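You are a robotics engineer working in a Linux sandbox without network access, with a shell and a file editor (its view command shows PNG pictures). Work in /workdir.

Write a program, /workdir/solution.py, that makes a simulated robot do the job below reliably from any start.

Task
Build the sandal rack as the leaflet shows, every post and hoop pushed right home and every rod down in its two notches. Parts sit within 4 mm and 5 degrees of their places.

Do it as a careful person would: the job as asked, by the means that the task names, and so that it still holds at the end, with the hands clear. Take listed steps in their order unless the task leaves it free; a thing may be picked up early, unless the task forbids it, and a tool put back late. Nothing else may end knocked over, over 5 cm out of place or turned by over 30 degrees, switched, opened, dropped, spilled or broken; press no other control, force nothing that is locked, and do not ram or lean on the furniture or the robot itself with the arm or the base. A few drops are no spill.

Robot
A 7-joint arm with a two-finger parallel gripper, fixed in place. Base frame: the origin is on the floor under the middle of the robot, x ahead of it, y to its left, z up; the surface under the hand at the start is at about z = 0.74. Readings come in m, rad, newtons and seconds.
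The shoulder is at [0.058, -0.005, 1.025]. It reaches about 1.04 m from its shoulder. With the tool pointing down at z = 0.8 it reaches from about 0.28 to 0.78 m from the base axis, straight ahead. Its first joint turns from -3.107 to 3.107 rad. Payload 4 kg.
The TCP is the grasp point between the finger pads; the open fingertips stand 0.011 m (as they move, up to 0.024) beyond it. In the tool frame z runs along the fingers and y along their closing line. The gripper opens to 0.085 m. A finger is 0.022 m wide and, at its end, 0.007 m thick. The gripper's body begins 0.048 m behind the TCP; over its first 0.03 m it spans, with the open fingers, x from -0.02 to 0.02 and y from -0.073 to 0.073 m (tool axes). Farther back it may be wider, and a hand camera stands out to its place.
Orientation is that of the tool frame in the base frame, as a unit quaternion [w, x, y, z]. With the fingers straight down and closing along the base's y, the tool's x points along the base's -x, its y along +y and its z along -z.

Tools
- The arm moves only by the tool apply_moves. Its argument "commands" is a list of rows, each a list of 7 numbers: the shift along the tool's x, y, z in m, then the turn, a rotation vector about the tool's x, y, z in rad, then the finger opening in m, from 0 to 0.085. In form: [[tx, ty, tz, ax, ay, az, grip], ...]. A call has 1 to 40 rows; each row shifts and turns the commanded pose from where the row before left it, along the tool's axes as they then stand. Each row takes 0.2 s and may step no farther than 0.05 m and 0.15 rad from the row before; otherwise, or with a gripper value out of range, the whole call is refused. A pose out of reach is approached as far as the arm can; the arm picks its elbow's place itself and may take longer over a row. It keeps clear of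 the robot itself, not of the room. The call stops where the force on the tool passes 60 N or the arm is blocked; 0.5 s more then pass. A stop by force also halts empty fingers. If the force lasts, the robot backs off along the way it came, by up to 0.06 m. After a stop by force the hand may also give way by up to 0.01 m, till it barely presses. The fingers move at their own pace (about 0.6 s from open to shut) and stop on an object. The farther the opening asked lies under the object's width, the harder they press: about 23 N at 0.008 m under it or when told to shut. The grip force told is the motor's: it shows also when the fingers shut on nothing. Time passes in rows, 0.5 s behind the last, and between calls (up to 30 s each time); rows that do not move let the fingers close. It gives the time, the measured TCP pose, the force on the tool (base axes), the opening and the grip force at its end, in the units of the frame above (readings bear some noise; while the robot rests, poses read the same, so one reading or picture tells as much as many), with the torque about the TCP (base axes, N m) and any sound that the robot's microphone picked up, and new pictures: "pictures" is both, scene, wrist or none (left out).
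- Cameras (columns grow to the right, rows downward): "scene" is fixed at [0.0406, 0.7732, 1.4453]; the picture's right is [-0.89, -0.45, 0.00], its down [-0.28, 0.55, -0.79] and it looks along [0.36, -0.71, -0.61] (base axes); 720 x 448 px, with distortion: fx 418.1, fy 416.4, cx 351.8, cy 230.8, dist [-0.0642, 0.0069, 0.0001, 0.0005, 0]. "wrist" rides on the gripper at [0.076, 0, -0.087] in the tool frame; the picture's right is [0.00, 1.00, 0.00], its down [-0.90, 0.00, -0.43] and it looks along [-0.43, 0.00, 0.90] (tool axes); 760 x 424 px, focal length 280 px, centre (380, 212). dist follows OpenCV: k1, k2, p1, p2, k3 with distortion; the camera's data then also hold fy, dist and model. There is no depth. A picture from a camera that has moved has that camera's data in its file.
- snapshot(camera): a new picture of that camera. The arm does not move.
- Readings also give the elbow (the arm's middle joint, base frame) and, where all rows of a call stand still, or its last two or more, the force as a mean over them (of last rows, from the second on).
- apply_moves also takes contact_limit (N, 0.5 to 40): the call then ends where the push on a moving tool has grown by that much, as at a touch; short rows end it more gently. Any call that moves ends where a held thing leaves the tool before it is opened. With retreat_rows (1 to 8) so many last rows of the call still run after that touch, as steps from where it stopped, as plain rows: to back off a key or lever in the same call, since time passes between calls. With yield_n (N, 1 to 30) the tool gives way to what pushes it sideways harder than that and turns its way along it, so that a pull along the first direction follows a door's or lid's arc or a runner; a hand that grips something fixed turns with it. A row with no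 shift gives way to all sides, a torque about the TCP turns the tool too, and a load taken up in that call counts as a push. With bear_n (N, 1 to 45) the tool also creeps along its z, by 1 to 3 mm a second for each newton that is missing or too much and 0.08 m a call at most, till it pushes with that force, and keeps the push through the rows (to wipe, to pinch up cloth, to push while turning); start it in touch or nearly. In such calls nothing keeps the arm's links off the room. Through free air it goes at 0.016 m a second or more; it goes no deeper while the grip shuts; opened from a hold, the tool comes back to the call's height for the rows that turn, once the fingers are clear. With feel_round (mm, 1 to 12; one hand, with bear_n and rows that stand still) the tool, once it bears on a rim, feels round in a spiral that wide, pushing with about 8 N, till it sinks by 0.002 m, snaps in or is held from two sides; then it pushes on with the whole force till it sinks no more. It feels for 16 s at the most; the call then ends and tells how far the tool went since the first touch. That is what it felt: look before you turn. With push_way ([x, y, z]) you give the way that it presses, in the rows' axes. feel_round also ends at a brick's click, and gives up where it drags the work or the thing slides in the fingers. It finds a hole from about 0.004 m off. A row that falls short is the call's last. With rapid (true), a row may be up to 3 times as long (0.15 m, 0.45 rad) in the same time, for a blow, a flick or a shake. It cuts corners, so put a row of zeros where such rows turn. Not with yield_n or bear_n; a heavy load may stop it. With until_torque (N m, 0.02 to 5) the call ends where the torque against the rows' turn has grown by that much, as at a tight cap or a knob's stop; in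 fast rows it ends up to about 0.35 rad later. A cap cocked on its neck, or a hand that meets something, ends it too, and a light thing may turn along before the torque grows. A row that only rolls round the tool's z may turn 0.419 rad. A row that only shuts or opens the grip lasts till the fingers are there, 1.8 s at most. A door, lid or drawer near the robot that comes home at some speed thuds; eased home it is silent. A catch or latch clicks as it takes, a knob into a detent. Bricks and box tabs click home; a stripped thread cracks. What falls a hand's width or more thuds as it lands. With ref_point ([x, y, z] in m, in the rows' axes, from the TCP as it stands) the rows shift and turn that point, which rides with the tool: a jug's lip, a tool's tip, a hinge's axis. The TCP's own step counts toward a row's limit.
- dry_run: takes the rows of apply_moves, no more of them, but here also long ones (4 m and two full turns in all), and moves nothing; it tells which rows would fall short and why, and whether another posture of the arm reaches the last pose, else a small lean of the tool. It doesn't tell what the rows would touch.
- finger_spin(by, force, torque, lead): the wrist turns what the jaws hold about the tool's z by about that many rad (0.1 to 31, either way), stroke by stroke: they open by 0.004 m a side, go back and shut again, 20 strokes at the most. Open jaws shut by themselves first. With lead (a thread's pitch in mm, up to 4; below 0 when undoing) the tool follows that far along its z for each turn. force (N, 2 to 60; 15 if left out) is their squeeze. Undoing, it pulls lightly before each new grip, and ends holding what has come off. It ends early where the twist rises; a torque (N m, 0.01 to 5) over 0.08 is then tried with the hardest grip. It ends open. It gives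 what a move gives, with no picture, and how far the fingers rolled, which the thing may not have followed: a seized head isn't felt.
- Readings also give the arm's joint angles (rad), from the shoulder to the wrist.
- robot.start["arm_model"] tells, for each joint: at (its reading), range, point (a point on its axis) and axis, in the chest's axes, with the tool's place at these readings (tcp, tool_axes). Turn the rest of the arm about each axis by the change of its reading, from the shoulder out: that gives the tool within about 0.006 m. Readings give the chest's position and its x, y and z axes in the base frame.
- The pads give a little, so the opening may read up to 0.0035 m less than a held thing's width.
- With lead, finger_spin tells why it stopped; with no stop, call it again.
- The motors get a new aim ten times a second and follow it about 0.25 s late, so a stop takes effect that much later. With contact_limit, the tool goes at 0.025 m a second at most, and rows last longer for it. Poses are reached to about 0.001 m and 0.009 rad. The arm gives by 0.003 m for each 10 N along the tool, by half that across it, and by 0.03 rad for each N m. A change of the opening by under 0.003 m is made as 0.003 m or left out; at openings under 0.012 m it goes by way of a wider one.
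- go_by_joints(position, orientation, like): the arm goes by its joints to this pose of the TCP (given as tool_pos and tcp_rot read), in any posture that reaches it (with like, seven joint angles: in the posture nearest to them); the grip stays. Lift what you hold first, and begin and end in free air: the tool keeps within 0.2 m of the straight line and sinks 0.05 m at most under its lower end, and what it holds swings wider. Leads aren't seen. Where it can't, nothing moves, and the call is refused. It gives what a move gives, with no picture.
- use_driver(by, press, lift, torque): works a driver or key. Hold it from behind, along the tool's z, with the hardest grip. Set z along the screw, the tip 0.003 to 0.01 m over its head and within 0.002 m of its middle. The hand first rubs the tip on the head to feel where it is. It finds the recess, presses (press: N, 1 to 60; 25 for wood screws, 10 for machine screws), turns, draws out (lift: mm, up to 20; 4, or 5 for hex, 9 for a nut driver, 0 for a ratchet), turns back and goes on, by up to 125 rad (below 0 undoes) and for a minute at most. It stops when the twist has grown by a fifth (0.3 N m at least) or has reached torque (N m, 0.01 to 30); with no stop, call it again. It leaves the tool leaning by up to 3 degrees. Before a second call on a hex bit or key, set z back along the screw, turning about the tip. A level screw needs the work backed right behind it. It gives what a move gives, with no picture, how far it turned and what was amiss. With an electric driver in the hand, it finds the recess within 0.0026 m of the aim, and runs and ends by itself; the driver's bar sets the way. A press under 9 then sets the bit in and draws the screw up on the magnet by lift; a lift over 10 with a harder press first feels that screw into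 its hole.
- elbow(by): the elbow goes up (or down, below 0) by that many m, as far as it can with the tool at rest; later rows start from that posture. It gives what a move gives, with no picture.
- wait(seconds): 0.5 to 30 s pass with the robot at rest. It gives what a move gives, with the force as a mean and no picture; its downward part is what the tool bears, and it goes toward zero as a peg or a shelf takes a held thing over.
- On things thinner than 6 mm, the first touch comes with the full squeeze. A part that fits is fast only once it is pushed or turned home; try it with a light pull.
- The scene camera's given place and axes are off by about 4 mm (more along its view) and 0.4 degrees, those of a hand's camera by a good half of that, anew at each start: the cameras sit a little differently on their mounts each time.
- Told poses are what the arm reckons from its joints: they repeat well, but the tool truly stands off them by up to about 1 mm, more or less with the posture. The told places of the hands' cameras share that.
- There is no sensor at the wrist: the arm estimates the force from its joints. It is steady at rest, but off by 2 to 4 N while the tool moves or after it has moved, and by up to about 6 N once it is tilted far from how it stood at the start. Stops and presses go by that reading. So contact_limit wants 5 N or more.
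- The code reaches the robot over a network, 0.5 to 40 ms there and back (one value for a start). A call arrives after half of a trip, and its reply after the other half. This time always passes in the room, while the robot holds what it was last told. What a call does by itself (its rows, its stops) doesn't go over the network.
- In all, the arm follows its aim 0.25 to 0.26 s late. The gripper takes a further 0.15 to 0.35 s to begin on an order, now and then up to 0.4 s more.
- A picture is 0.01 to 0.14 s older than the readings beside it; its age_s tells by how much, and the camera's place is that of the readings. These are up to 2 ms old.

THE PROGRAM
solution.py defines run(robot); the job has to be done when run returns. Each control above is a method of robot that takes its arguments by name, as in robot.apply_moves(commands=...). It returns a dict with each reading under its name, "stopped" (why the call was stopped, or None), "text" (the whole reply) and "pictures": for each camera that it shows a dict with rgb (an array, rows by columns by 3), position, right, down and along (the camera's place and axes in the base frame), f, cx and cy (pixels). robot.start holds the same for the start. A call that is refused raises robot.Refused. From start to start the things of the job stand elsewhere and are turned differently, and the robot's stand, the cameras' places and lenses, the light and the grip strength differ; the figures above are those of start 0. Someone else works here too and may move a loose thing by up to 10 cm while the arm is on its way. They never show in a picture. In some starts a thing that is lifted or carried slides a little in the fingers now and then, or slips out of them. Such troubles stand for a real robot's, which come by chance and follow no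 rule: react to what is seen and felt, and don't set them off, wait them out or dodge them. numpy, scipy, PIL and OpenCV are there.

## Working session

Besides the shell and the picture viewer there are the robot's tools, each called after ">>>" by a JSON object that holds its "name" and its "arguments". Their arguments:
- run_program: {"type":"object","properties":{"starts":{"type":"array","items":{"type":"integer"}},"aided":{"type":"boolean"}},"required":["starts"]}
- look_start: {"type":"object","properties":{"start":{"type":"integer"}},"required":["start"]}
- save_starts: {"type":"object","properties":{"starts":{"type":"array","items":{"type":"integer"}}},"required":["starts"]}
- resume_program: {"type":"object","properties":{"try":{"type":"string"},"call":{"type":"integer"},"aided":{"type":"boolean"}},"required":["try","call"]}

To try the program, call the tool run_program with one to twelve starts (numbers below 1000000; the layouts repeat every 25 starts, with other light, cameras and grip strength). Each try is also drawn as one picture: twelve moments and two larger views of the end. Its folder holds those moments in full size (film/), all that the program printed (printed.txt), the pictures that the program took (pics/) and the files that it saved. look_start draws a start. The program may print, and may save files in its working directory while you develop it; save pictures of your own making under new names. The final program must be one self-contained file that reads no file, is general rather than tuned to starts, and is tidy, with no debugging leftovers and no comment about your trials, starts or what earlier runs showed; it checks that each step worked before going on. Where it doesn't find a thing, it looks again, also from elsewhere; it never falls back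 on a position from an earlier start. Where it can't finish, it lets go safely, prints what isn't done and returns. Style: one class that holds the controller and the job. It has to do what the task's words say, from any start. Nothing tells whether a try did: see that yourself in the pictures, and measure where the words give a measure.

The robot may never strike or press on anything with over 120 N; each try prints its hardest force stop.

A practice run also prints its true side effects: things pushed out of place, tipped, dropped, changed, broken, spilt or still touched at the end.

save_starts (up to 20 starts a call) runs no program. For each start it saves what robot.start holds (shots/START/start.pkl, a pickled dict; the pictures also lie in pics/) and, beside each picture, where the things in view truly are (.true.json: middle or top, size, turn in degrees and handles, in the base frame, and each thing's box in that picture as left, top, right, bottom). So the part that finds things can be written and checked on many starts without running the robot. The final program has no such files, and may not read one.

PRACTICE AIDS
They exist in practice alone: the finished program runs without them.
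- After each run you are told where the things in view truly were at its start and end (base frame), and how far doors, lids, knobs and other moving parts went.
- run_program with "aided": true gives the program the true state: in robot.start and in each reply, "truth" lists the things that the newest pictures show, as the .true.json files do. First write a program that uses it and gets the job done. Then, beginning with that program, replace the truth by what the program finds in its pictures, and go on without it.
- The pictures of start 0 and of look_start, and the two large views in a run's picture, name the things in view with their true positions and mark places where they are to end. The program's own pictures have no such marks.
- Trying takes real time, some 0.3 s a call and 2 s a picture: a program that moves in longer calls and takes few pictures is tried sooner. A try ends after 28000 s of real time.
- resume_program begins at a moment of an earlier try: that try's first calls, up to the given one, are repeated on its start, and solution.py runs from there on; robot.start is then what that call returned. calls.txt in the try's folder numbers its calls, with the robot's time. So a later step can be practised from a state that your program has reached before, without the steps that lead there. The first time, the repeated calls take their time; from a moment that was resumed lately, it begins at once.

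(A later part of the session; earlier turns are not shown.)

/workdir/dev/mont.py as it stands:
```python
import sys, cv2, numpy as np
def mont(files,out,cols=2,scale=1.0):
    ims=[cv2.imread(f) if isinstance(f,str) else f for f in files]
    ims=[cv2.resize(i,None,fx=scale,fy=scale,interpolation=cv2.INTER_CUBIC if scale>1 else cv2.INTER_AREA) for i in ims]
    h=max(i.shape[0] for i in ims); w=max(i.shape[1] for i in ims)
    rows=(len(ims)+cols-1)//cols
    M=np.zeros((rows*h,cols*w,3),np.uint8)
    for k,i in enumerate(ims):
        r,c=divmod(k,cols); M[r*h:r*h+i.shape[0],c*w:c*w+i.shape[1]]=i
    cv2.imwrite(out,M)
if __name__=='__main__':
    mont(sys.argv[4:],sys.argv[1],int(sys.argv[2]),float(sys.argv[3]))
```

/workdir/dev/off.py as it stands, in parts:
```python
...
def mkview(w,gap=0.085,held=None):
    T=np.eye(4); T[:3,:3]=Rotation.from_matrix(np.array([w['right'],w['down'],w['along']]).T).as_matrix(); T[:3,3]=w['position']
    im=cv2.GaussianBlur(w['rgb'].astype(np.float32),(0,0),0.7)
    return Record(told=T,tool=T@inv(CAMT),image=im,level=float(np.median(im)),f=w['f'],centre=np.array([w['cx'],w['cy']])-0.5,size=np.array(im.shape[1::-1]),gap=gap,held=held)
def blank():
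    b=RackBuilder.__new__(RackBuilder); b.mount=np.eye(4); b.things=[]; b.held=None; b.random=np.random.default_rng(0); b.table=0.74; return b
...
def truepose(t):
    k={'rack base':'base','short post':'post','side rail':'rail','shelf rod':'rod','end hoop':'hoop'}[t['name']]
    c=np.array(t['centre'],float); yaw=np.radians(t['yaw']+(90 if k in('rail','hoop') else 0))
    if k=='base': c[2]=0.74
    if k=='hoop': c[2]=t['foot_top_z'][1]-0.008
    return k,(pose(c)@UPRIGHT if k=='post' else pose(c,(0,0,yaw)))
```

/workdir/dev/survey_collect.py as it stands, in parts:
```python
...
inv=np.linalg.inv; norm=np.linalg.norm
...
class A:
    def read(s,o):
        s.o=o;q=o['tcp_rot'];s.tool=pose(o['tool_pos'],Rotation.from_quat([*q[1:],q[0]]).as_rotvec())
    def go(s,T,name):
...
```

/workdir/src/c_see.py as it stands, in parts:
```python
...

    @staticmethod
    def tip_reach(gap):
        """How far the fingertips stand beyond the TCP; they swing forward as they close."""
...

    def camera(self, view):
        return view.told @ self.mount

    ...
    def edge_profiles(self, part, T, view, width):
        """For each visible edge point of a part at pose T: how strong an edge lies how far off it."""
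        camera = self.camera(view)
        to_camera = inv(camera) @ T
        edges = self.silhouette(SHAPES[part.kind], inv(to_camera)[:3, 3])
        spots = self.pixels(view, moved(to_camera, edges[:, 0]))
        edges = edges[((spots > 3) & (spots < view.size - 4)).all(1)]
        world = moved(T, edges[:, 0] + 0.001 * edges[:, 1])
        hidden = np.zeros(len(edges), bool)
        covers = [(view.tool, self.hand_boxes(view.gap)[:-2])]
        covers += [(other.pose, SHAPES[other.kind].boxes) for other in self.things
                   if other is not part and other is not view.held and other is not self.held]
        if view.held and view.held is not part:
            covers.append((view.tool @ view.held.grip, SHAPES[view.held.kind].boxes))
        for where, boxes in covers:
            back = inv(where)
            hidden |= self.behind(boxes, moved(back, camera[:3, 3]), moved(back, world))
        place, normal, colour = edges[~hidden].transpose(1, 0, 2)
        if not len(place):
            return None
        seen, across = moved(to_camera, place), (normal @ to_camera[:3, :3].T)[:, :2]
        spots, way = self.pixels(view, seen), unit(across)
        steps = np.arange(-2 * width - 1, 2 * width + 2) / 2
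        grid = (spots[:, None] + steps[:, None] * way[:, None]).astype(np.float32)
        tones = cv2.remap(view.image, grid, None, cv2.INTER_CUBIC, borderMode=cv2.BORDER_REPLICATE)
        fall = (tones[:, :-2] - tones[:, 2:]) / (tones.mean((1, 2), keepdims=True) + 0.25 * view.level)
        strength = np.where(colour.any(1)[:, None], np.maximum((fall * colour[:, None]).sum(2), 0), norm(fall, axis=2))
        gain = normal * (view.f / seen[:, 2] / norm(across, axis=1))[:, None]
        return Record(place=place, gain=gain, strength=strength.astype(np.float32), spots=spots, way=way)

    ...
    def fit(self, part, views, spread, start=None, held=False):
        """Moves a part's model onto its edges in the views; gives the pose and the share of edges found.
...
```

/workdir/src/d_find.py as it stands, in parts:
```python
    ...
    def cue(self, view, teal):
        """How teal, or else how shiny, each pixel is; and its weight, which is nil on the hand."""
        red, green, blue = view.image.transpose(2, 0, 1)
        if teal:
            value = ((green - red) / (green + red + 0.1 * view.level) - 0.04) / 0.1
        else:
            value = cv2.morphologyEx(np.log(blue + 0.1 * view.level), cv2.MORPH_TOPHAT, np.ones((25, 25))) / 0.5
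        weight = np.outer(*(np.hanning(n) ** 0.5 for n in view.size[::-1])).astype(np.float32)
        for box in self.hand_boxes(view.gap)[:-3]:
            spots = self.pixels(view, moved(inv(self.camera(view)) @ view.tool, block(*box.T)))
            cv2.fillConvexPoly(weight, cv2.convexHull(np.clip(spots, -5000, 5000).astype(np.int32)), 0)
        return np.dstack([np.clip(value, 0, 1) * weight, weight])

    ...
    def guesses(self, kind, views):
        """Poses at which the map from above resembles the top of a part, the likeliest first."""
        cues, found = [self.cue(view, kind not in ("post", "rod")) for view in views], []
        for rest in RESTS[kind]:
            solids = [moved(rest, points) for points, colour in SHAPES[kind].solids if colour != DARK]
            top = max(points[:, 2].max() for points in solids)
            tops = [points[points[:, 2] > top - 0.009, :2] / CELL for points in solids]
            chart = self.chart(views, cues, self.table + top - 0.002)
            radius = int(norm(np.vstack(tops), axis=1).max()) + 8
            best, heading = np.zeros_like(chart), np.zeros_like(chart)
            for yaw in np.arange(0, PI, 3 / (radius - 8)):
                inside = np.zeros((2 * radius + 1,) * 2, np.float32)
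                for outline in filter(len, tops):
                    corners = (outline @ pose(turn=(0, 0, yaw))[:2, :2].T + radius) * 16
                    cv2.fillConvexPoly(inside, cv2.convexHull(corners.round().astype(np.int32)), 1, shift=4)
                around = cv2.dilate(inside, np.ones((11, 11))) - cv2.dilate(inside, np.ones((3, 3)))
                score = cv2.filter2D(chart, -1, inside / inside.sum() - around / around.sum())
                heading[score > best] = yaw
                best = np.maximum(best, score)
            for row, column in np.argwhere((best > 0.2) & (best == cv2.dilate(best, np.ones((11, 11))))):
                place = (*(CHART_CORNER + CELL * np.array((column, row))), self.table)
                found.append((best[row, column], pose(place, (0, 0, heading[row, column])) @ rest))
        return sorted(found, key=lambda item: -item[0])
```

```bash
cd /workdir; cat > src/a_head.py <<'E'
"""Builds the sandal rack in the leaflet's order: 4 posts, 2 rails, 3 rods, the same again, 2 hoops.

All parts are found with the wrist camera by matching their outlines. A part is measured where it
lies, again in the fingers before it is fitted, and once more after it has been let go.
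Poses are 4 x 4 matrices in metres. A part's own x runs along its length.
"""
from itertools import product
from types import SimpleNamespace as Record

import cv2
import numpy as np
from numpy.linalg import inv, norm
from scipy.optimize import least_squares
from scipy.spatial.transform import Rotation

MM, PI, BOTH = 0.001, np.pi, (-1, 1)
X, Y, Z = np.eye(3)


# -------------------------------------------------------------------- geometry

def pose(shift=(0, 0, 0), turn=(0, 0, 0)):
    T = np.eye(4)
    T[:3, :3] = cv2.Rodrigues(np.array(turn, float))[0]
    T[:3, 3] = shift
    return T


def rotvec(T):
    return Rotation.from_matrix(T[:3, :3]).as_rotvec()


def moved(T, points):
    return np.asarray(points) @ T[:3, :3].T + T[:3, 3]


def raised(T, height):
    return pose(height * Z) @ T


def unit(v):
    return v / np.maximum(norm(v, axis=-1, keepdims=True), 1e-12)


def swing(a, b):
    """The shortest turn from one direction to another, as a rotation vector."""
    return unit(np.cross(a, b)) * np.arctan2(norm(np.cross(a, b)), np.dot(a, b))


def circle(centre, axis, radius, count=32):
    """Points of a circle, and the directions from its centre to them."""
    u = unit(np.cross(axis, Y))
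    angle = np.linspace(0, 2 * PI, count, endpoint=False)[:, None]
    spokes = np.cos(angle) * u + np.sin(angle) * np.cross(axis, u)
    return centre + radius * spokes, spokes


def lathe(centre, axis, profile):
    """Points of a turned solid; the profile lists (way along the axis, radius)."""
    return np.vstack([circle(centre + way * axis, axis, r)[0] for way, r in profile])


def block(xs, ys, zs, bevel=0.0):
    corners = np.array(list(product(xs, ys, zs)), float)
    inward = -np.sign(corners - corners.mean(0)) * bevel
    return np.vstack([corners + inward * (1 - keep) for keep in np.eye(3)]) if bevel else corners


def skin(box):
    """Points all over a box."""
    points = block(*(np.linspace(a, b, int((b - a) / 0.009) + 2) for a, b in box.T))
    return points[((points == box[0]) | (points == box[1])).any(1)]


def distances(points, boxes):
    """How far each point lies outside the nearest box."""
    return norm(points[:, None] - np.clip(points[:, None], boxes[:, 0], boxes[:, 1]), axis=2).min(1)


DOWN, UPRIGHT = pose(turn=PI * X), pose(turn=-PI / 2 * Y)

# -------------------------------------------------------------------- the arm

SHOULDER, UPPER_ARM, FOREARM, HAND = np.array((0.06, 0, 1.025)), 0.4208, 0.3143, 0.3095
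NEAREST, FARTHEST, OPEN = 0.245, 0.722, 0.085


def from_polar(radius, bearing, height, lean_x=0.0, lean_y=0.0, spin=0.0):
    """A tool pose as seen from the shoulder; with no spin the camera faces away from the robot."""
    arm = pose(SHOULDER * (1, 1, 0), bearing * Z) @ pose((radius, 0, height), (lean_x, lean_y, 0))
    return arm @ pose(turn=spin * Z) @ DOWN


def to_polar(T):
    x, y, _ = T[:3, 3] - SHOULDER
    local = pose(turn=-np.arctan2(y, x) * Z) @ T @ DOWN
    lean = swing(Z, local[:3, 2])
    return np.array((np.hypot(x, y), np.arctan2(y, x), T[2, 3], *lean[:2], rotvec(pose(turn=-lean) @ local)[2]))


def wrist_of(T):
    return T[:3, 3] - HAND * T[:3, 2] - SHOULDER


def within_reach(T):
    """The pose, shifted on the level toward the robot or away from it as far as the arm needs."""
    wrist = wrist_of(T)
    level = wrist * (1, 1, 0)
    low, high = (np.sqrt(max(limit ** 2 - wrist[2] ** 2, 0.03)) for limit in (NEAREST, FARTHEST))
    return pose(unit(level) * np.clip(norm(level), low, high) - level) @ T


def posture(T):
    """With the elbow up: where it is, from the shoulder, and the three angles of the wrist."""
    wrist = wrist_of(T)
    reach, side = norm(wrist), unit(np.cross(Z, wrist))
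    along = (UPPER_ARM ** 2 - FOREARM ** 2 + reach ** 2) / (2 * reach)
    elbow = (along * wrist + np.sqrt(max(UPPER_ARM ** 2 - along ** 2, 0)) * np.cross(wrist, side)) / reach
    forearm = unit(wrist - elbow)
    R = np.array((np.cross(forearm, side), -side, forearm)) @ T[:3, :3]
    return elbow, (np.arctan2(-R[1, 2], -R[0, 2]), np.arccos(min(R[2, 2], 1)), np.arctan2(-R[2, 1], R[2, 0]))


def tip_reach(gap):
    """How far the fingertips stand beyond the TCP; they swing forward as they close."""
    return np.sqrt(0.0575 ** 2 - (gap / 2 - 0.0057) ** 2) - 0.0333


def hand_boxes(gap):
    """Fingers and links, then palm, wrist and camera, as boxes in the tool frame."""
    tip, half = tip_reach(gap) / MM, gap / 2 / MM
    knuckle = half + 31
    steps = [(11, half, half + 8, 0, 10), (11, half, half + 12, 10, 22), (11, half, half + 18, 22, 38),
             (15, half + 1, half + 26, 38, 45), (20, min(half, 30), knuckle + 1, 45, 60),
             (20, min(half, 18), max(knuckle, (knuckle + 68) / 2), 60, 75), (20, 6, max(knuckle, 67), 75, 105)]
    boxes = [((-w, min(i * a, i * b), tip - top), (w, max(i * a, i * b), tip - low))
             for w, a, b, low, top in steps for i in BOTH]
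    boxes += [((-31, -38, -85), (31, 38, -63)), ((-44, -44, -310), (44, 44, -85)),
              ((44, -24, -125), (104, 24, -72)), ((44, -48, -190), (85, 48, -145))]
    return np.array(boxes) * MM


# -------------------------------------------------------------------- the kit, in mm and degrees

# Colour weights that tell an edge's inner side from its outer one. Chrome may differ in any way.
TEAL, DARK, LIGHT = (-0.8, 0.56, 0.24), (-0.58, -0.58, -0.58), (0, 1, 0)
SHEEN, CHROME = (-0.3, 0, 0.95), (0, 0, 0)
SOCKETS = [np.array((160 * i, 85 * j, 0)) for i, j in product(BOTH, BOTH)]
STAND_HOLES = [np.array((x, 27 * j, 0)) for x, j in product((-75, -25, 25, 75), BOTH)]
NOTCHES = (-50, 0, 50)


def shape(solids, rims=(), creases=(), spacing=0.015, **traits):
    """A kind of thing: convex solids (points, colour), and the sharp edges on its faces.

    A rim is (centre, face normal, radius, colour); a crease is (one end, other end, outward).
    """
    marks = []
    for centre, face, radius, colour in rims:
        marks += [(p * MM, out, face, colour) for p, out in zip(*circle(centre, face, radius, 40))]
    for one, other, out in creases:
        marks += [(p * MM, out, Z, DARK) for p in np.linspace(one, other, 8)]
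    solids = [(points * MM, colour) for points, colour in solids]
    boxes = np.array([(points.min(0), points.max(0)) for points, _ in solids])
    return Record(solids=solids, marks=np.array(marks, float).reshape(-1, 4, 3), spacing=spacing, boxes=boxes,
                  skin=np.vstack([skin(box) for box in boxes]), **traits)


def lying(height, *rolls):
    return [pose(height * MM * Z, np.radians(roll) * X) for roll in rolls]


def handling(width, rolls, feet, tops, *families):
    """How a part is handled: its symmetries, where it rests and is pressed, and its grasps.

    A family of grasps is four tables of costs: for the place along the part, for how far the
    fingertips go past its axis, and for the hand's pitch along the part and its roll across it.
    """
    grasps = []
    for family in families:
        for choice in product(*(table.items() for table in family)):
            (along, bite, pitch, roll), costs = zip(*choice)
            pitch = np.radians(pitch)
            tips = pose(MM * (along * X + np.sign(np.cos(pitch)) * (11 * abs(np.sin(pitch)) - bite) * Z))
            hand = pose(turn=np.radians(roll) * X) @ pose(turn=pitch * Y) @ DOWN @ pose(-tip_reach(width * MM) * Z)
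            grasps.append(Record(tool=tips @ hand, cost=sum(costs), opening=(width + 20 + abs(roll)) * MM))
    twins = [pose(turn=flip * Z) @ pose(turn=2 * PI * k / rolls * X) for flip in (0, PI) for k in range(rolls)]
    return dict(width=width * MM, twins=twins, feet=np.array(feet) * MM, tops=np.array(tops) * MM, grasps=grasps)


def either_way(costs):
    return {i * value: cost for value, cost in costs.items() for i in BOTH}


def make_kit():
    tray = np.vstack([lathe((178 * i, 103 * j, 0), Z, ((1, 12), (11, 12))) for i, j in product(BOTH, BOTH)])
    post = ((-60, 6.2), (-52, 8), (52, 8), (60, 6.2))
    rail = [block((i * a, i * b), (-13, 13), (foot, 22), 0.8)
            for i in BOTH for a, b, foot in ((6.5, 43.5, -4), (56.5, 74, -4), (72, 98, -22))]
    bend = [circle((60 + 25 * np.sin(a), 0, 25 * np.cos(a) - 25), (np.cos(a), 0, -np.sin(a)), 8)[0]
            for a in np.linspace(0, PI / 2, 6)] + [lathe(85 * X, Z, ((-62, 8), (-70, 6.2)))]
    rings = [ring * (-1, 1, 1) for ring in bend[::-1]] + bend
    straight, pitches = {0: 0}, either_way({0: 0, 12: 0.2, 24: 0.4, 36: 0.6, 48: 0.8})
    return {
        "base": shape(
            [(tray, DARK)] + [(lathe(c, Z, ((5, 13), (31, 13))), TEAL) for c in SOCKETS],
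            [(c + 31 * Z, Z, r, colour) for c in SOCKETS for r, colour in ((13.1, LIGHT), (8, DARK))],
            spacing=0.04, rests=lying(0, 0), play=(0.004, 0.004, 0.0005, 0, 0, 0.01)),
        "post": shape(
            [(lathe(0, X, post), CHROME)], [(60 * i * X, i * X, 6.2, CHROME) for i in BOTH],
            rests=[raised(UPRIGHT, 0.066)] + lying(10, 0), play=(0.003, 0.003, 0.003, 0, 0.02, 0.02),
            **handling(16, 16, [-60 * X], [60 * X],
                       ({22: 0}, {11: 0}, {90: 0, 78: 1, 102: 1, 65: 2, 115: 2}, straight),
                       ({40: 4}, {6: 0}, dict.fromkeys((30, 45, 55, 125, 135, 150), 0), straight))),
        "rail": shape(
            [(points, TEAL) for points in rail + [block((-74, 74), (-13, 13), (-4, 12), 0.8)]],
            [((85 * i, 0, 22 * j), j * Z, 8.1, DARK) for i, j in product(BOTH, BOTH)],
            [((n + 6.5 * i, -10, 22), (n + 6.5 * i, 10, 22), i * X) for n in NOTCHES for i in BOTH],
            rests=lying(22, 0, 180) + lying(13, 90, -90), play=(0.003, 0.003, 0.002, 0.005, 0.005, 0.02),
            **handling(26, 1, [(85 * i, 0, -22) for i in BOTH], [(68 * i, 0, 22) for i in BOTH],
                       (either_way({0: 0, 25: 2, 40: 4}), {5: 0, -3: 1, -10: 3}, pitches,
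                        either_way({0: 0, 12: 4, 24: 6})))),
        "rod": shape(
            [(lathe(0, X, ((-176.5, 4.5), (176.5, 4.5))), SHEEN)]
            + [(lathe(0, i * X, ((176.5, 9), (183.5, 9), (184.5, 8))), DARK) for i in BOTH],
            spacing=0.03, rests=lying(15, 0), play=(0.004, 0.003, 0.003, 0, 0.01, 0.02),
            **handling(12, 30, [160 * i * X for i in BOTH], [],
                       (either_way({0: 0, 20: 3}), {10: 0, 6.5: 1}, pitches, straight))),
        "hoop": shape(
            [(np.vstack(pair), TEAL) for pair in zip(rings, rings[1:])],
            rests=lying(76, 0) + lying(9, 90, -90), play=(0.003, 0.003, 0.003, 0.03, 0.01, 0.02),
            **handling(16, 1, [(85 * i, 0, -70) for i in BOTH], [(55 * i, 0, 8) for i in BOTH],
                       (straight, {20: 0, 6: 3}, pitches, either_way({0: 0, 10: 0.5, 20: 1, 45: 3})))),
        "eight posts": shape(
            [(lathe(c + 66 * Z, Z, ((-36, 8),) + post[2:]), CHROME) for c in STAND_HOLES],
            [(c + 126 * Z, Z, 6.2, CHROME) for c in STAND_HOLES],
            rests=lying(0, 0), play=(0.002, 0.002, 0.001, 0, 0, 0.03)),
        "post stand": shape([(block((-100, 100), (-52, 52), (0, 30)), CHROME)]),
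        "hoop stand": shape([(block((-110, 110), (-25, 25), (-76, -52)), CHROME)]),
    }


def make_steps():
    """The leaflet: for each step the kind of part, how deep it sinks in, and its places on the base."""
    steps = []
    for tier in (0, 124):
        steps += [("post", 20 if tier else 26, [pose(MM * (c + (65 + tier) * Z)) @ UPRIGHT for c in SOCKETS]),
                  ("rail", 20, [pose(MM * (160 * i * X + (127 + tier) * Z), PI / 2 * Z) for i in BOTH]),
                  ("rod", 10, [pose(MM * (n * Y + (145 + tier) * Z)) for n in NOTCHES])]
    return steps + [("hoop", 20, [pose(MM * (160 * i * X + 323 * Z), PI / 2 * Z) for i in BOTH])]


KIT, STEPS = make_kit(), make_steps()
CELL, CHART_CORNER, CHART_SIZE = 0.002, (0.1, -0.95), (430, 900)
SURVEY = ((0.42, 1.0), (0.45, 0.5), (0.66, 0.4), (0.47, 0), (0.45, -0.5), (0.68, -0.45), (0.72, -0.8), (0.52, -1.05))


class RackBuilder:
    """Drives the arm and builds the rack. A step that fails raises RuntimeError with the reason."""

    def __init__(self, robot):
        self.robot = robot
        self.random = np.random.default_rng(0)
        self.mount, self.camera_seats = np.eye(4), []
        self.table, self.jaws = 0.74, OPEN
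        self.things, self.base, self.held = [], None, None
        self.slots = [Record(step=step, kind=kind, depth=depth * MM, place=place, part=None)
                      for step, (kind, depth, places) in enumerate(STEPS, 2) for place in places]
        self.read(robot.start)
E
python3 - <<'E'
p='/workdir/src/c_see.py'; s=open(p).read()
a=s.index("    @staticmethod\n    def tip_reach"); b=s.index("    def camera(self")
s="\n"+s[:a]+s[b:]
s=s.replace("SHAPES","KIT").replace("self.hand_boxes(view.gap)[:-2]","hand_boxes(view.gap)[:-3]")
open(p,'w').write(s)
p='/workdir/src/d_find.py'; s=open(p).read()
s=s.replace("SHAPES","KIT").replace("self.hand_boxes","hand_boxes").replace("RESTS[kind]","KIT[kind].rests").replace('kind not in ("post", "rod")','KIT[kind].solids[-1][1] == TEAL')
open(p,'w').write(s)
E
cat > dev/t8.py <<'E'
from off import *
for st in (14,17,18,21,523,1011):
    L=pickle.load(open(f'/workdir/runs/009_start{st}/log.pkl','rb'))
    b=blank(); b.mount,TR=pickle.load(open(f'/workdir/runs/009_start{st}/cal.pkl','rb'))
    V={k:mkview(o['pictures']['wrist']) for k,o in L.items()}; SV=[V[f'sv{i}'] for i in range(8)]
    g=b.guesses('eight posts',SV); R=[]
    for s,T in g[:8]:
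        p=Record(kind='eight posts',pose=T); p.pose,p.q=b.fit(p,SV,KIT[p.kind].play); p.s=s; R.append(p)
    print(st,len(g),' '.join(f'{p.s*100:.0f}/{p.q*100:.0f}' for p in R),R[0].pose[:3,3]*1e3,np.mean([t.pose[:3,3] for t in TR if t.kind=='post'],0)*1e3)
    if st==523:
        for k in L: print(k,np.array(L[k]['joint angles']),np.array(posture(V[k].tool)[1]),(posture(V[k].tool)[0]+SHOULDER-L[k]['elbow']))
E
cd dev; python3 t8.py
```

```text
14 16 46/76 39/67 36/56 28/57 26/34 25/39 25/46 24/42 [ 359.86 -468.89  739.46] [ 360. -470.  806.]
17 12 37/88 32/70 29/59 26/65 23/15 23/36 22/19 22/48 [ 310.84 -520.47  739.17] [ 310. -520.  806.]
18 14 36/60 30/53 27/51 24/35 23/34 23/36 22/32 22/40 [ 360.42 -372.79  739.22] [ 360. -370.  806.]
21 8 38/86 29/70 28/64 22/32 22/56 22/33 21/48 20/22 [ 310.36 -520.75  739.34] [ 310. -520.  806.]
523 6 36/75 27/61 27/60 21/39 21/24 21/39 [ 360.16 -519.08  738.52] [ 360. -520.  806.]
start [ 0.33  0.55  0.78  1.49 -0.39  1.27 -2.65] [-0.    1.2   2.99] [-0.02 -0.09  0.02]
sv0 [ 0.45  0.   -0.55  1.95 -0.    0.75  0.01] [-0.01  0.75  0.01] [-0.  0. -0.]
sv1 [ 0.21  0.07 -0.3   1.87  0.04  0.76 -0.04] [-0.01  0.76  0.01] [-0.01  0.01  0.  ]
sv2 [ 0.26  0.57 -0.26  1.19  0.19  0.97 -0.12] [0.   0.96 0.  ] [-0.02  0.03  0.  ]
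sv3 [-0.14  0.11 -0.15  1.83  0.02  0.77 -0.01] [ 0.01  0.76 -0.01] [0.   0.01 0.  ]
sv4 [-0.41  0.05  0.1   1.89 -0.01  0.75  0.01] [-0.01  0.75  0.01] [0. 0. 0.]
sv5 [-0.41  0.6   0.09  1.11 -0.08  1.    0.05] [0.01 0.99 0.  ] [-0. -0.  0.]
sv6 [-0.73  0.7   0.18  0.92 -0.14  1.09  0.08] [-0.    1.08  0.  ] [-0.01 -0.01  0.  ]
sv7 [-0.84  0.22  0.27  1.7  -0.11  0.8   0.1 ] [ 0.01  0.79 -0.  ] [-0.01 -0.01  0.  ]
po0 [-0.86  0.77  0.44  0.96 -0.3   1.46 -0.73] [-0.    1.43  0.9 ] [-0.04 -0.02  0.01]
po1 [-1.03  0.76  0.05  0.94 -0.04  1.45  0.92] [ 0.    1.44 -0.9 ] [ 0. -0.  0.]
ca0 [-0.57  0.35 -0.62  1.81  0.24  1.05  1.97] [-0.    1.03 -2.2 ] [0.   0.07 0.01]
ca1 [-0.31  0.36 -0.26  1.88  0.11  0.92  0.64] [ 0.    0.91 -0.75] [0.   0.04 0.  ]
ca2 [-0.04  0.34  0.08  1.89 -0.03  0.92 -0.72] [-0.    0.92  0.76] [ 0. -0.  0.]
ca3 [ 0.2   0.29  0.39  1.83 -0.13  1.05 -2.06] [0.   1.04 2.2 ] [-0.   -0.03  0.  ]
ca4 [-1.66  0.45 -1.94  2.53  1.21  0.61 -1.94] [-0.03  0.22  0.68] [-0.03  0.18  0.04]
ca5 [-1.51  1.32 -1.75  1.82  0.81  1.29 -0.65] [ 0.61  1.15 -0.78] [0.13 0.27 0.26]
ca6 [-0.13  0.85 -1.19  1.81  1.08  1.7  -1.26] [-0.6   1.15  0.78] [-0.14  0.16  0.09]
1011 7 40/84 33/62 31/62 24/38 22/46 22/35 21/48 [ 309.63 -569.53  740.31] [ 310. -570.  806.]
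```

```bash
cd /workdir; cat > src/b_move.py <<'E'

    # ---------------------------------------------------------------- moving

    def read(self, reply):
        self.tool = pose(reply["tool_pos"], Rotation.from_quat(np.roll(reply["tcp_rot"], -1)).as_rotvec())
        self.gap, self.stopped, self.elbow = reply["finger_gap"], reply["stopped"], reply["elbow"] - SHOULDER
        picture = (reply.get("pictures") or {}).get("wrist")
        if picture:
            axes = np.transpose([picture[name] for name in ("right", "down", "along")])
            told = pose(picture["position"], rotvec(axes))
            self.camera_seats.append(inv(self.tool) @ told)
            self.tool = told @ inv(np.mean(self.camera_seats, 0))
            image = cv2.GaussianBlur(picture["rgb"].astype(np.float32), (0, 0), 0.7)
            self.view = Record(told=told, tool=self.tool, image=image, level=float(np.median(image)), f=picture["f"],
                               centre=np.array((picture["cx"], picture["cy"])) - 0.5, gap=self.gap,
                               size=np.array(image.shape[1::-1]), held=self.held)

    def send(self, poses, look=False, **options):
        """Runs the tool through the poses, and notices if the part in the fingers is gone."""
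        steps = [inv(a) @ b for a, b in zip([self.tool] + poses, poses + poses[-1:])]
        rows = [[*step[:3, 3].tolist(), *rotvec(step).tolist(), float(self.jaws)] for step in steps]
        for k in range(0, len(rows), 40):
            self.read(self.robot.apply_moves(commands=rows[k:k + 40], pictures="wrist" if look else "none", **options))
            if self.stopped:
                break
        if self.held and self.gap < KIT[self.held.kind].width / 2:
            part, self.held = self.held, None
            self.strays.add(part.kind)
            raise RuntimeError(f"a {part.kind} slipped out of the fingers")

    def line(self, target, step=0.03):
        shift, turn = (target - self.tool)[:3, 3], rotvec(inv(self.tool) @ target)
        count = int(max(norm(shift) / step, norm(turn) / 0.1)) + 1
        return [pose(shift * k / count) @ self.tool @ pose(turn=turn * k / count) for k in range(1, count + 1)]

    def move(self, poses, look=False):
        """A move through free air."""
        self.send(poses, look)
        if norm((self.tool - poses[-1])[:3, 3]) > 0.02:
            raise RuntimeError(f"the arm fell short ({self.stopped})")

    def probe(self, target, force, step=0.002, look=False):
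        """A slow move that ends at a touch."""
        self.send(self.line(target, step), look, contact_limit=force)

    def set_jaws(self, gap, look=False):
        self.jaws = gap
        self.send([self.tool], look)

    def settle(self, target, points):
        """Corrects the arm's small errors until these points of the tool frame are where they should be."""
        self.move(self.line(target, 0.012), look=True)
        for _ in range(4):
            errors = moved(target, points) - moved(self.tool, points)
            if abs(errors[:, :2]).max() < 0.0005:
                break
            middle = moved(self.tool, points).mean(0)
            change = pose(middle + 0.8 * errors.mean(0), 0.6 * rotvec(target @ inv(self.tool))) @ pose(-middle)
            self.move([change @ self.tool], look=True)

    def travel(self, target):
        """Goes up, round above everything at the smaller of the two radii, and down; then takes a picture."""
        start, end = to_polar(self.tool), to_polar(target)
        middle = [start + (end - start) * share for share in np.linspace(0, 1, 5)]
        corners = np.vstack([block(*box.T) for box in hand_boxes(self.gap)])
        if self.held:
            corners = np.vstack([corners, moved(self.held.grip, KIT[self.held.kind].skin)])
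        hang = max(q[2] - moved(from_polar(*q), corners)[:, 2].min() for q in middle)
        height = max(self.skyline() + 0.035 + hang, min(start[2], end[2]))
        stops = np.array((start, start, start, end, end, end))
        stops[1:5, 2], stops[2:4, 0] = height, min(start[0], end[0])
        stops[[1, 4], 2] = np.maximum(height, (start[2], end[2]))
        poses = [self.tool]
        for a, b in zip(stops, stops[1:]):
            poses += [within_reach(from_polar(*q)) for q in np.linspace(a, b, 120)]
        path = poses[:1]
        for T in poses:
            step = inv(path[-1]) @ T
            if norm(step[:3, 3]) > 0.03 or norm(rotvec(step)) > 0.09:
                path.append(T)
        self.move(path[1:] + poses[-1:], look=True)
        sag = posture(self.tool)[0][2] - self.elbow[2]
        if sag > 0.015:
            self.read(self.robot.elbow(by=float(sag)))
            self.move(self.line(poses[-1]), look=True)
        return self.view

    def unfold(self):
        """Brings the arm into the elbow-up posture in which its wrist can turn far either way."""
        bearing = float(to_polar(self.tool)[1])
        T = from_polar(0.45, bearing, max(1.1, self.skyline() + 0.1))
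        orientation = np.roll(Rotation.from_matrix(T[:3, :3]).as_quat(), 1)
        self.read(self.robot.go_by_joints(position=T[:3, 3].tolist(), orientation=orientation.tolist(),
                                          like=[bearing, 0.4, 0, 1.2, 0, 1.5, 0]))
E
cat > src/e_plan.py <<'E'

    # ---------------------------------------------------------------- choosing grasps

    def obstacles(self, but=None):
        clouds = [moved(thing.pose, KIT[thing.kind].skin) for thing in self.things if thing is not but]
        return np.vstack(clouds + [self.table * Z])

    def skyline(self):
        return max(self.obstacles()[:, 2].max(), self.table + 0.13)

    @staticmethod
    def strain(T, lift):
        """How awkward it is for the arm to reach a tool pose and to rise from it; infinite if it can't."""
        reach = [norm(wrist_of(T) + height * Z) for height in (0, lift)]
        if min(reach) < NEAREST or max(reach) > FARTHEST or T[2, 2] > -0.45:
            return np.inf
        twist, bend, roll = posture(T)[1]
        if abs(twist) > 1.7 or not 0.2 < bend < 1.95 or abs(roll) > 2.6:
            return np.inf
        margins = np.array(((max(reach) - 0.68) / 0.05, (0.3 - min(reach)) / 0.06, (0.5 - bend) / 0.2))
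        return 6 * (1 + T[2, 2]) + 0.1 * roll ** 2 + twist ** 2 + (np.maximum(margins, 0) ** 2).sum()

    def crowding(self, T, gap, cloud):
        """A cost for how near the hand and the arm come to anything; infinite if they would touch it."""
        boxes = hand_boxes(gap)
        if min(moved(T, block(*box.T))[:, 2].min() for box in boxes) < self.table + 0.0015:
            return np.inf
        local = moved(inv(T), cloud)
        near = ((local > boxes.min((0, 1)) - 0.015) & (local < boxes.max((0, 1)) + 0.015)).all(1)
        room = distances(local[near], boxes).min(initial=1)
        joints, high = (0 * Z, posture(T)[0], wrist_of(T)), cloud[cloud[:, 2] > self.table + 0.1] - SHOULDER
        for a, b in zip(joints, joints[1:]):
            share = np.clip((high - a) @ (b - a) / norm(b - a) ** 2, 0, 1)
            room = min(room, (norm(high - a - np.outer(share, b - a), axis=1).min(initial=1) - 0.06) / 3)
        return np.inf if room < 0.0015 else max(0.015 / room - 1, 0)

    def placing(self, slot, grip, gap, cloud, bound=np.inf):
        """The best of the equal ways to set a held part in its slot: cost, and its pose on the base."""
        options = []
        for twin in KIT[slot.kind].twins:
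            tool = self.base.pose @ slot.place @ twin @ inv(grip)
            options.append((self.strain(tool, slot.depth + 0.04), slot.place @ twin, tool))
        best = (bound, None)
        for cost, place, tool in sorted(options, key=lambda option: option[0]):
            if cost < best[0]:
                best = min(best, (cost + self.crowding(tool, gap, cloud), place), key=lambda option: option[0])
        return best

    def plan_grasp(self, parts, slot):
        """Of all grasps on these parts, the easiest one both to take and to fit."""
        options = []
        for part in parts:
            cloud = self.obstacles(but=part)
            for twin, grasp in product(KIT[part.kind].twins, KIT[part.kind].grasps):
                cost = grasp.cost + 3 * part.failures + self.strain(part.pose @ twin @ grasp.tool, 0.14)
                options.append(Record(cost=cost, part=part, twin=twin, grasp=grasp, cloud=cloud))
        best, least = None, np.inf
        for plan in sorted(options, key=lambda option: option.cost):
            if plan.cost >= least:
                break
            cost = plan.cost + self.crowding(plan.part.pose @ plan.twin @ plan.grasp.tool, plan.grasp.opening, plan.cloud)
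            if cost < least:
                grip = self.squeezed(slot.kind, inv(plan.grasp.tool))
                extra, place = self.placing(slot, grip, plan.grasp.opening, plan.cloud, least - cost)
                if place is not None:
                    best, least = plan, cost + extra
        if not best:
            raise RuntimeError(f"no {slot.kind} lies where it can be taken")
        return best

    @staticmethod
    def squeezed(kind, grip):
        """How a part sits in the tool frame once the flat pads have centred and straightened it."""
        grip = pose(-grip[1, 3] * Y) @ grip
        axis = grip[:3, 1] if kind == "rail" else grip[:3, 0]
        straight = axis * Y if kind == "rail" else axis * (1, 0, 1)
        return pose(grip[:3, 3], swing(axis, straight)) @ pose(-grip[:3, 3]) @ grip
E
cat > dev/t9.py <<'E'
from off import *
for st in range(25):
    TT={}
    for c in('scene','wrist'):
        for t in json.load(open(f'/workdir/shots/{st}/pics/000_{c}.true.json'))['things']: TT[(t['name'],tuple(t['centre']))]=t
    b=blank(); b.things=[Record(kind=k,pose=T,failures=0) for k,T in (truepose(t) for t in TT.values() if t['name'] in('rack base','short post','side rail','shelf rod','end hoop'))]
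    b.base=[t for t in b.things if t.kind=='base'][0]
    c=np.mean([t.pose[:3,3] for t in b.things if t.kind=='post'],0); b.things.append(Record(kind='post stand',pose=pose((c[0],c[1],.74),PI/2*Z)))
    out=[];t0=time.time()
    for kind,depth,places in STEPS:
        for place in places:
            slot=Record(kind=kind,depth=depth*MM,place=place)
            parts=[t for t in b.things if t.kind==kind and not hasattr(t,'done')]
            if not parts: parts=[Record(kind=kind,failures=0,pose=pose((0.5,0.55,0.757) if kind=='rod' else (0.7,0.42,0.816),PI/2*Z))]; b.things+=parts
            try: p=b.plan_grasp(parts,slot)
            except RuntimeError as e: out.append(f'FAIL {kind} {parts[0].pose[:2,3]}'); part=parts[0]
            else:
                part=p.part; T=part.pose@p.twin@p.grasp.tool; g=b.squeezed(kind,inv(p.grasp.tool)); c2,pl=b.placing(slot,g,p.grasp.opening,p.cloud); P=b.base.pose@pl@inv(g)
                c1=b.crowding(T,p.grasp.opening,p.cloud)
                if p.cost+c1+c2>3.5 and kind!='hoop': out.append(f'{kind}[g{p.grasp.cost:.1f} s{p.cost-p.grasp.cost:.1f} c{c1:.1f} p{c2:.1f} tilt{np.degrees(np.arccos(-T[2,2])):.0f}/{np.degrees(np.arccos(min(1,-P[2,2]))):.0f} w{np.round(posture(P)[1],1)}]')
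            part.pose=b.base.pose@place; part.done=1
    print(st,f'{time.time()-t0:.0f}s',*out)
E
cd dev; python3 t9.py
```

```text
0 2s rail[g6.0 s1.3 c0.0 p0.0 tilt24/0 w[-0.   1.5 -0.7]]
1 2s rail[g6.0 s0.8 c0.0 p0.0 tilt24/0 w[-0.   1.3 -0.4]]
2 2s rail[g4.4 s1.1 c0.0 p0.8 tilt27/24 w[ 0.4  1.  -1.2]]
3 2s
4 2s
5 2s rail[g6.0 s1.0 c0.0 p0.2 tilt24/0 w[-0.   1.3  1.4]]
6 2s rail[g2.6 s1.5 c0.0 p1.8 tilt36/36 w[ 0.7  0.5 -1.1]]
7 2s rail[g6.2 s0.8 c0.0 p0.5 tilt27/12 w[ 0.2  1.5 -1.7]]
8 2s rail[g4.0 s0.2 c2.5 p0.0 tilt12/0 w[0.  1.2 0.1]] rail[g6.0 s1.0 c0.0 p0.0 tilt24/0 w[-0.   1.3 -0.6]]
9 2s rail[g6.0 s0.7 c0.0 p0.0 tilt24/0 w[-0.   1.3 -0.6]]
10 2s
11 2s rail[g6.4 s1.9 c0.0 p0.5 tilt33/24 w[-0.   0.7  0.1]]
12 2s rail[g2.4 s1.2 c0.0 p1.0 tilt24/24 w[-0.4  1.5  1.8]] rail[g0.8 s3.6 c0.0 p2.3 tilt48/48 w[0.5 1.6 0.5]]
13 2s rail[g10.6 s2.9 c0.0 p2.1 tilt42/36 w[0.8 0.7 1.7]]
14 2s
15 2s rail[g4.4 s1.6 c0.0 p0.5 tilt27/24 w[-0.1  1.8 -0.3]]
16 3s post[g4.0 s2.9 c0.0 p1.8 tilt45/45 w[0.  1.7 0. ]] post[g4.0 s2.9 c0.0 p2.4 tilt45/45 w[-0.7  1.7 -1.1]] post[g4.0 s2.9 c0.0 p2.4 tilt45/45 w[-0.7  1.6 -1. ]] rail[g0.6 s2.2 c0.0 p1.6 tilt36/36 w[0.6 1.7 1.1]]
17 2s
18 2s
19 3s post[g4.0 s2.9 c0.0 p2.0 tilt45/45 w[-0.5  1.8 -0.6]] post[g4.0 s2.9 c0.0 p2.4 tilt45/45 w[0.7 1.7 1.1]] rail[g0.6 s2.2 c0.0 p1.8 tilt36/36 w[-0.5  0.4  0.8]] rail[g4.6 s2.0 c0.0 p1.9 tilt38/36 w[ 0.8  0.6 -1.3]]
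20 3s rail[g0.6 s2.0 c0.0 p1.2 tilt36/36 w[-0.2  1.7 -0.3]] rail[g0.6 s2.3 c0.0 p1.9 tilt36/36 w[-0.7  0.5  1.2]] rail[g3.0 s0.1 c2.6 p0.0 tilt0/0 w[-0.   1.3 -0.4]]
21 2s rail[g0.6 s2.0 c0.2 p1.2 tilt36/36 w[0.1 1.9 0.2]] rail[g4.0 s0.0 c0.8 p0.0 tilt0/0 w[-0.   1.2 -0.6]]
22 2s rail[g0.6 s1.7 c0.0 p1.9 tilt36/36 w[ 0.8  0.7 -1.4]]
23 3s post[g4.0 s2.9 c0.0 p1.8 tilt45/45 w[0.  1.7 0. ]] post[g4.0 s2.9 c0.0 p1.8 tilt45/45 w[-0.1  1.8 -0.1]] rail[g0.8 s3.3 c0.0 p2.9 tilt48/48 w[ 0.7  1.8 -2.1]] rail[g0.6 s2.2 c0.0 p1.3 tilt36/36 w[0.4 1.5 0.6]]
24 2s
```

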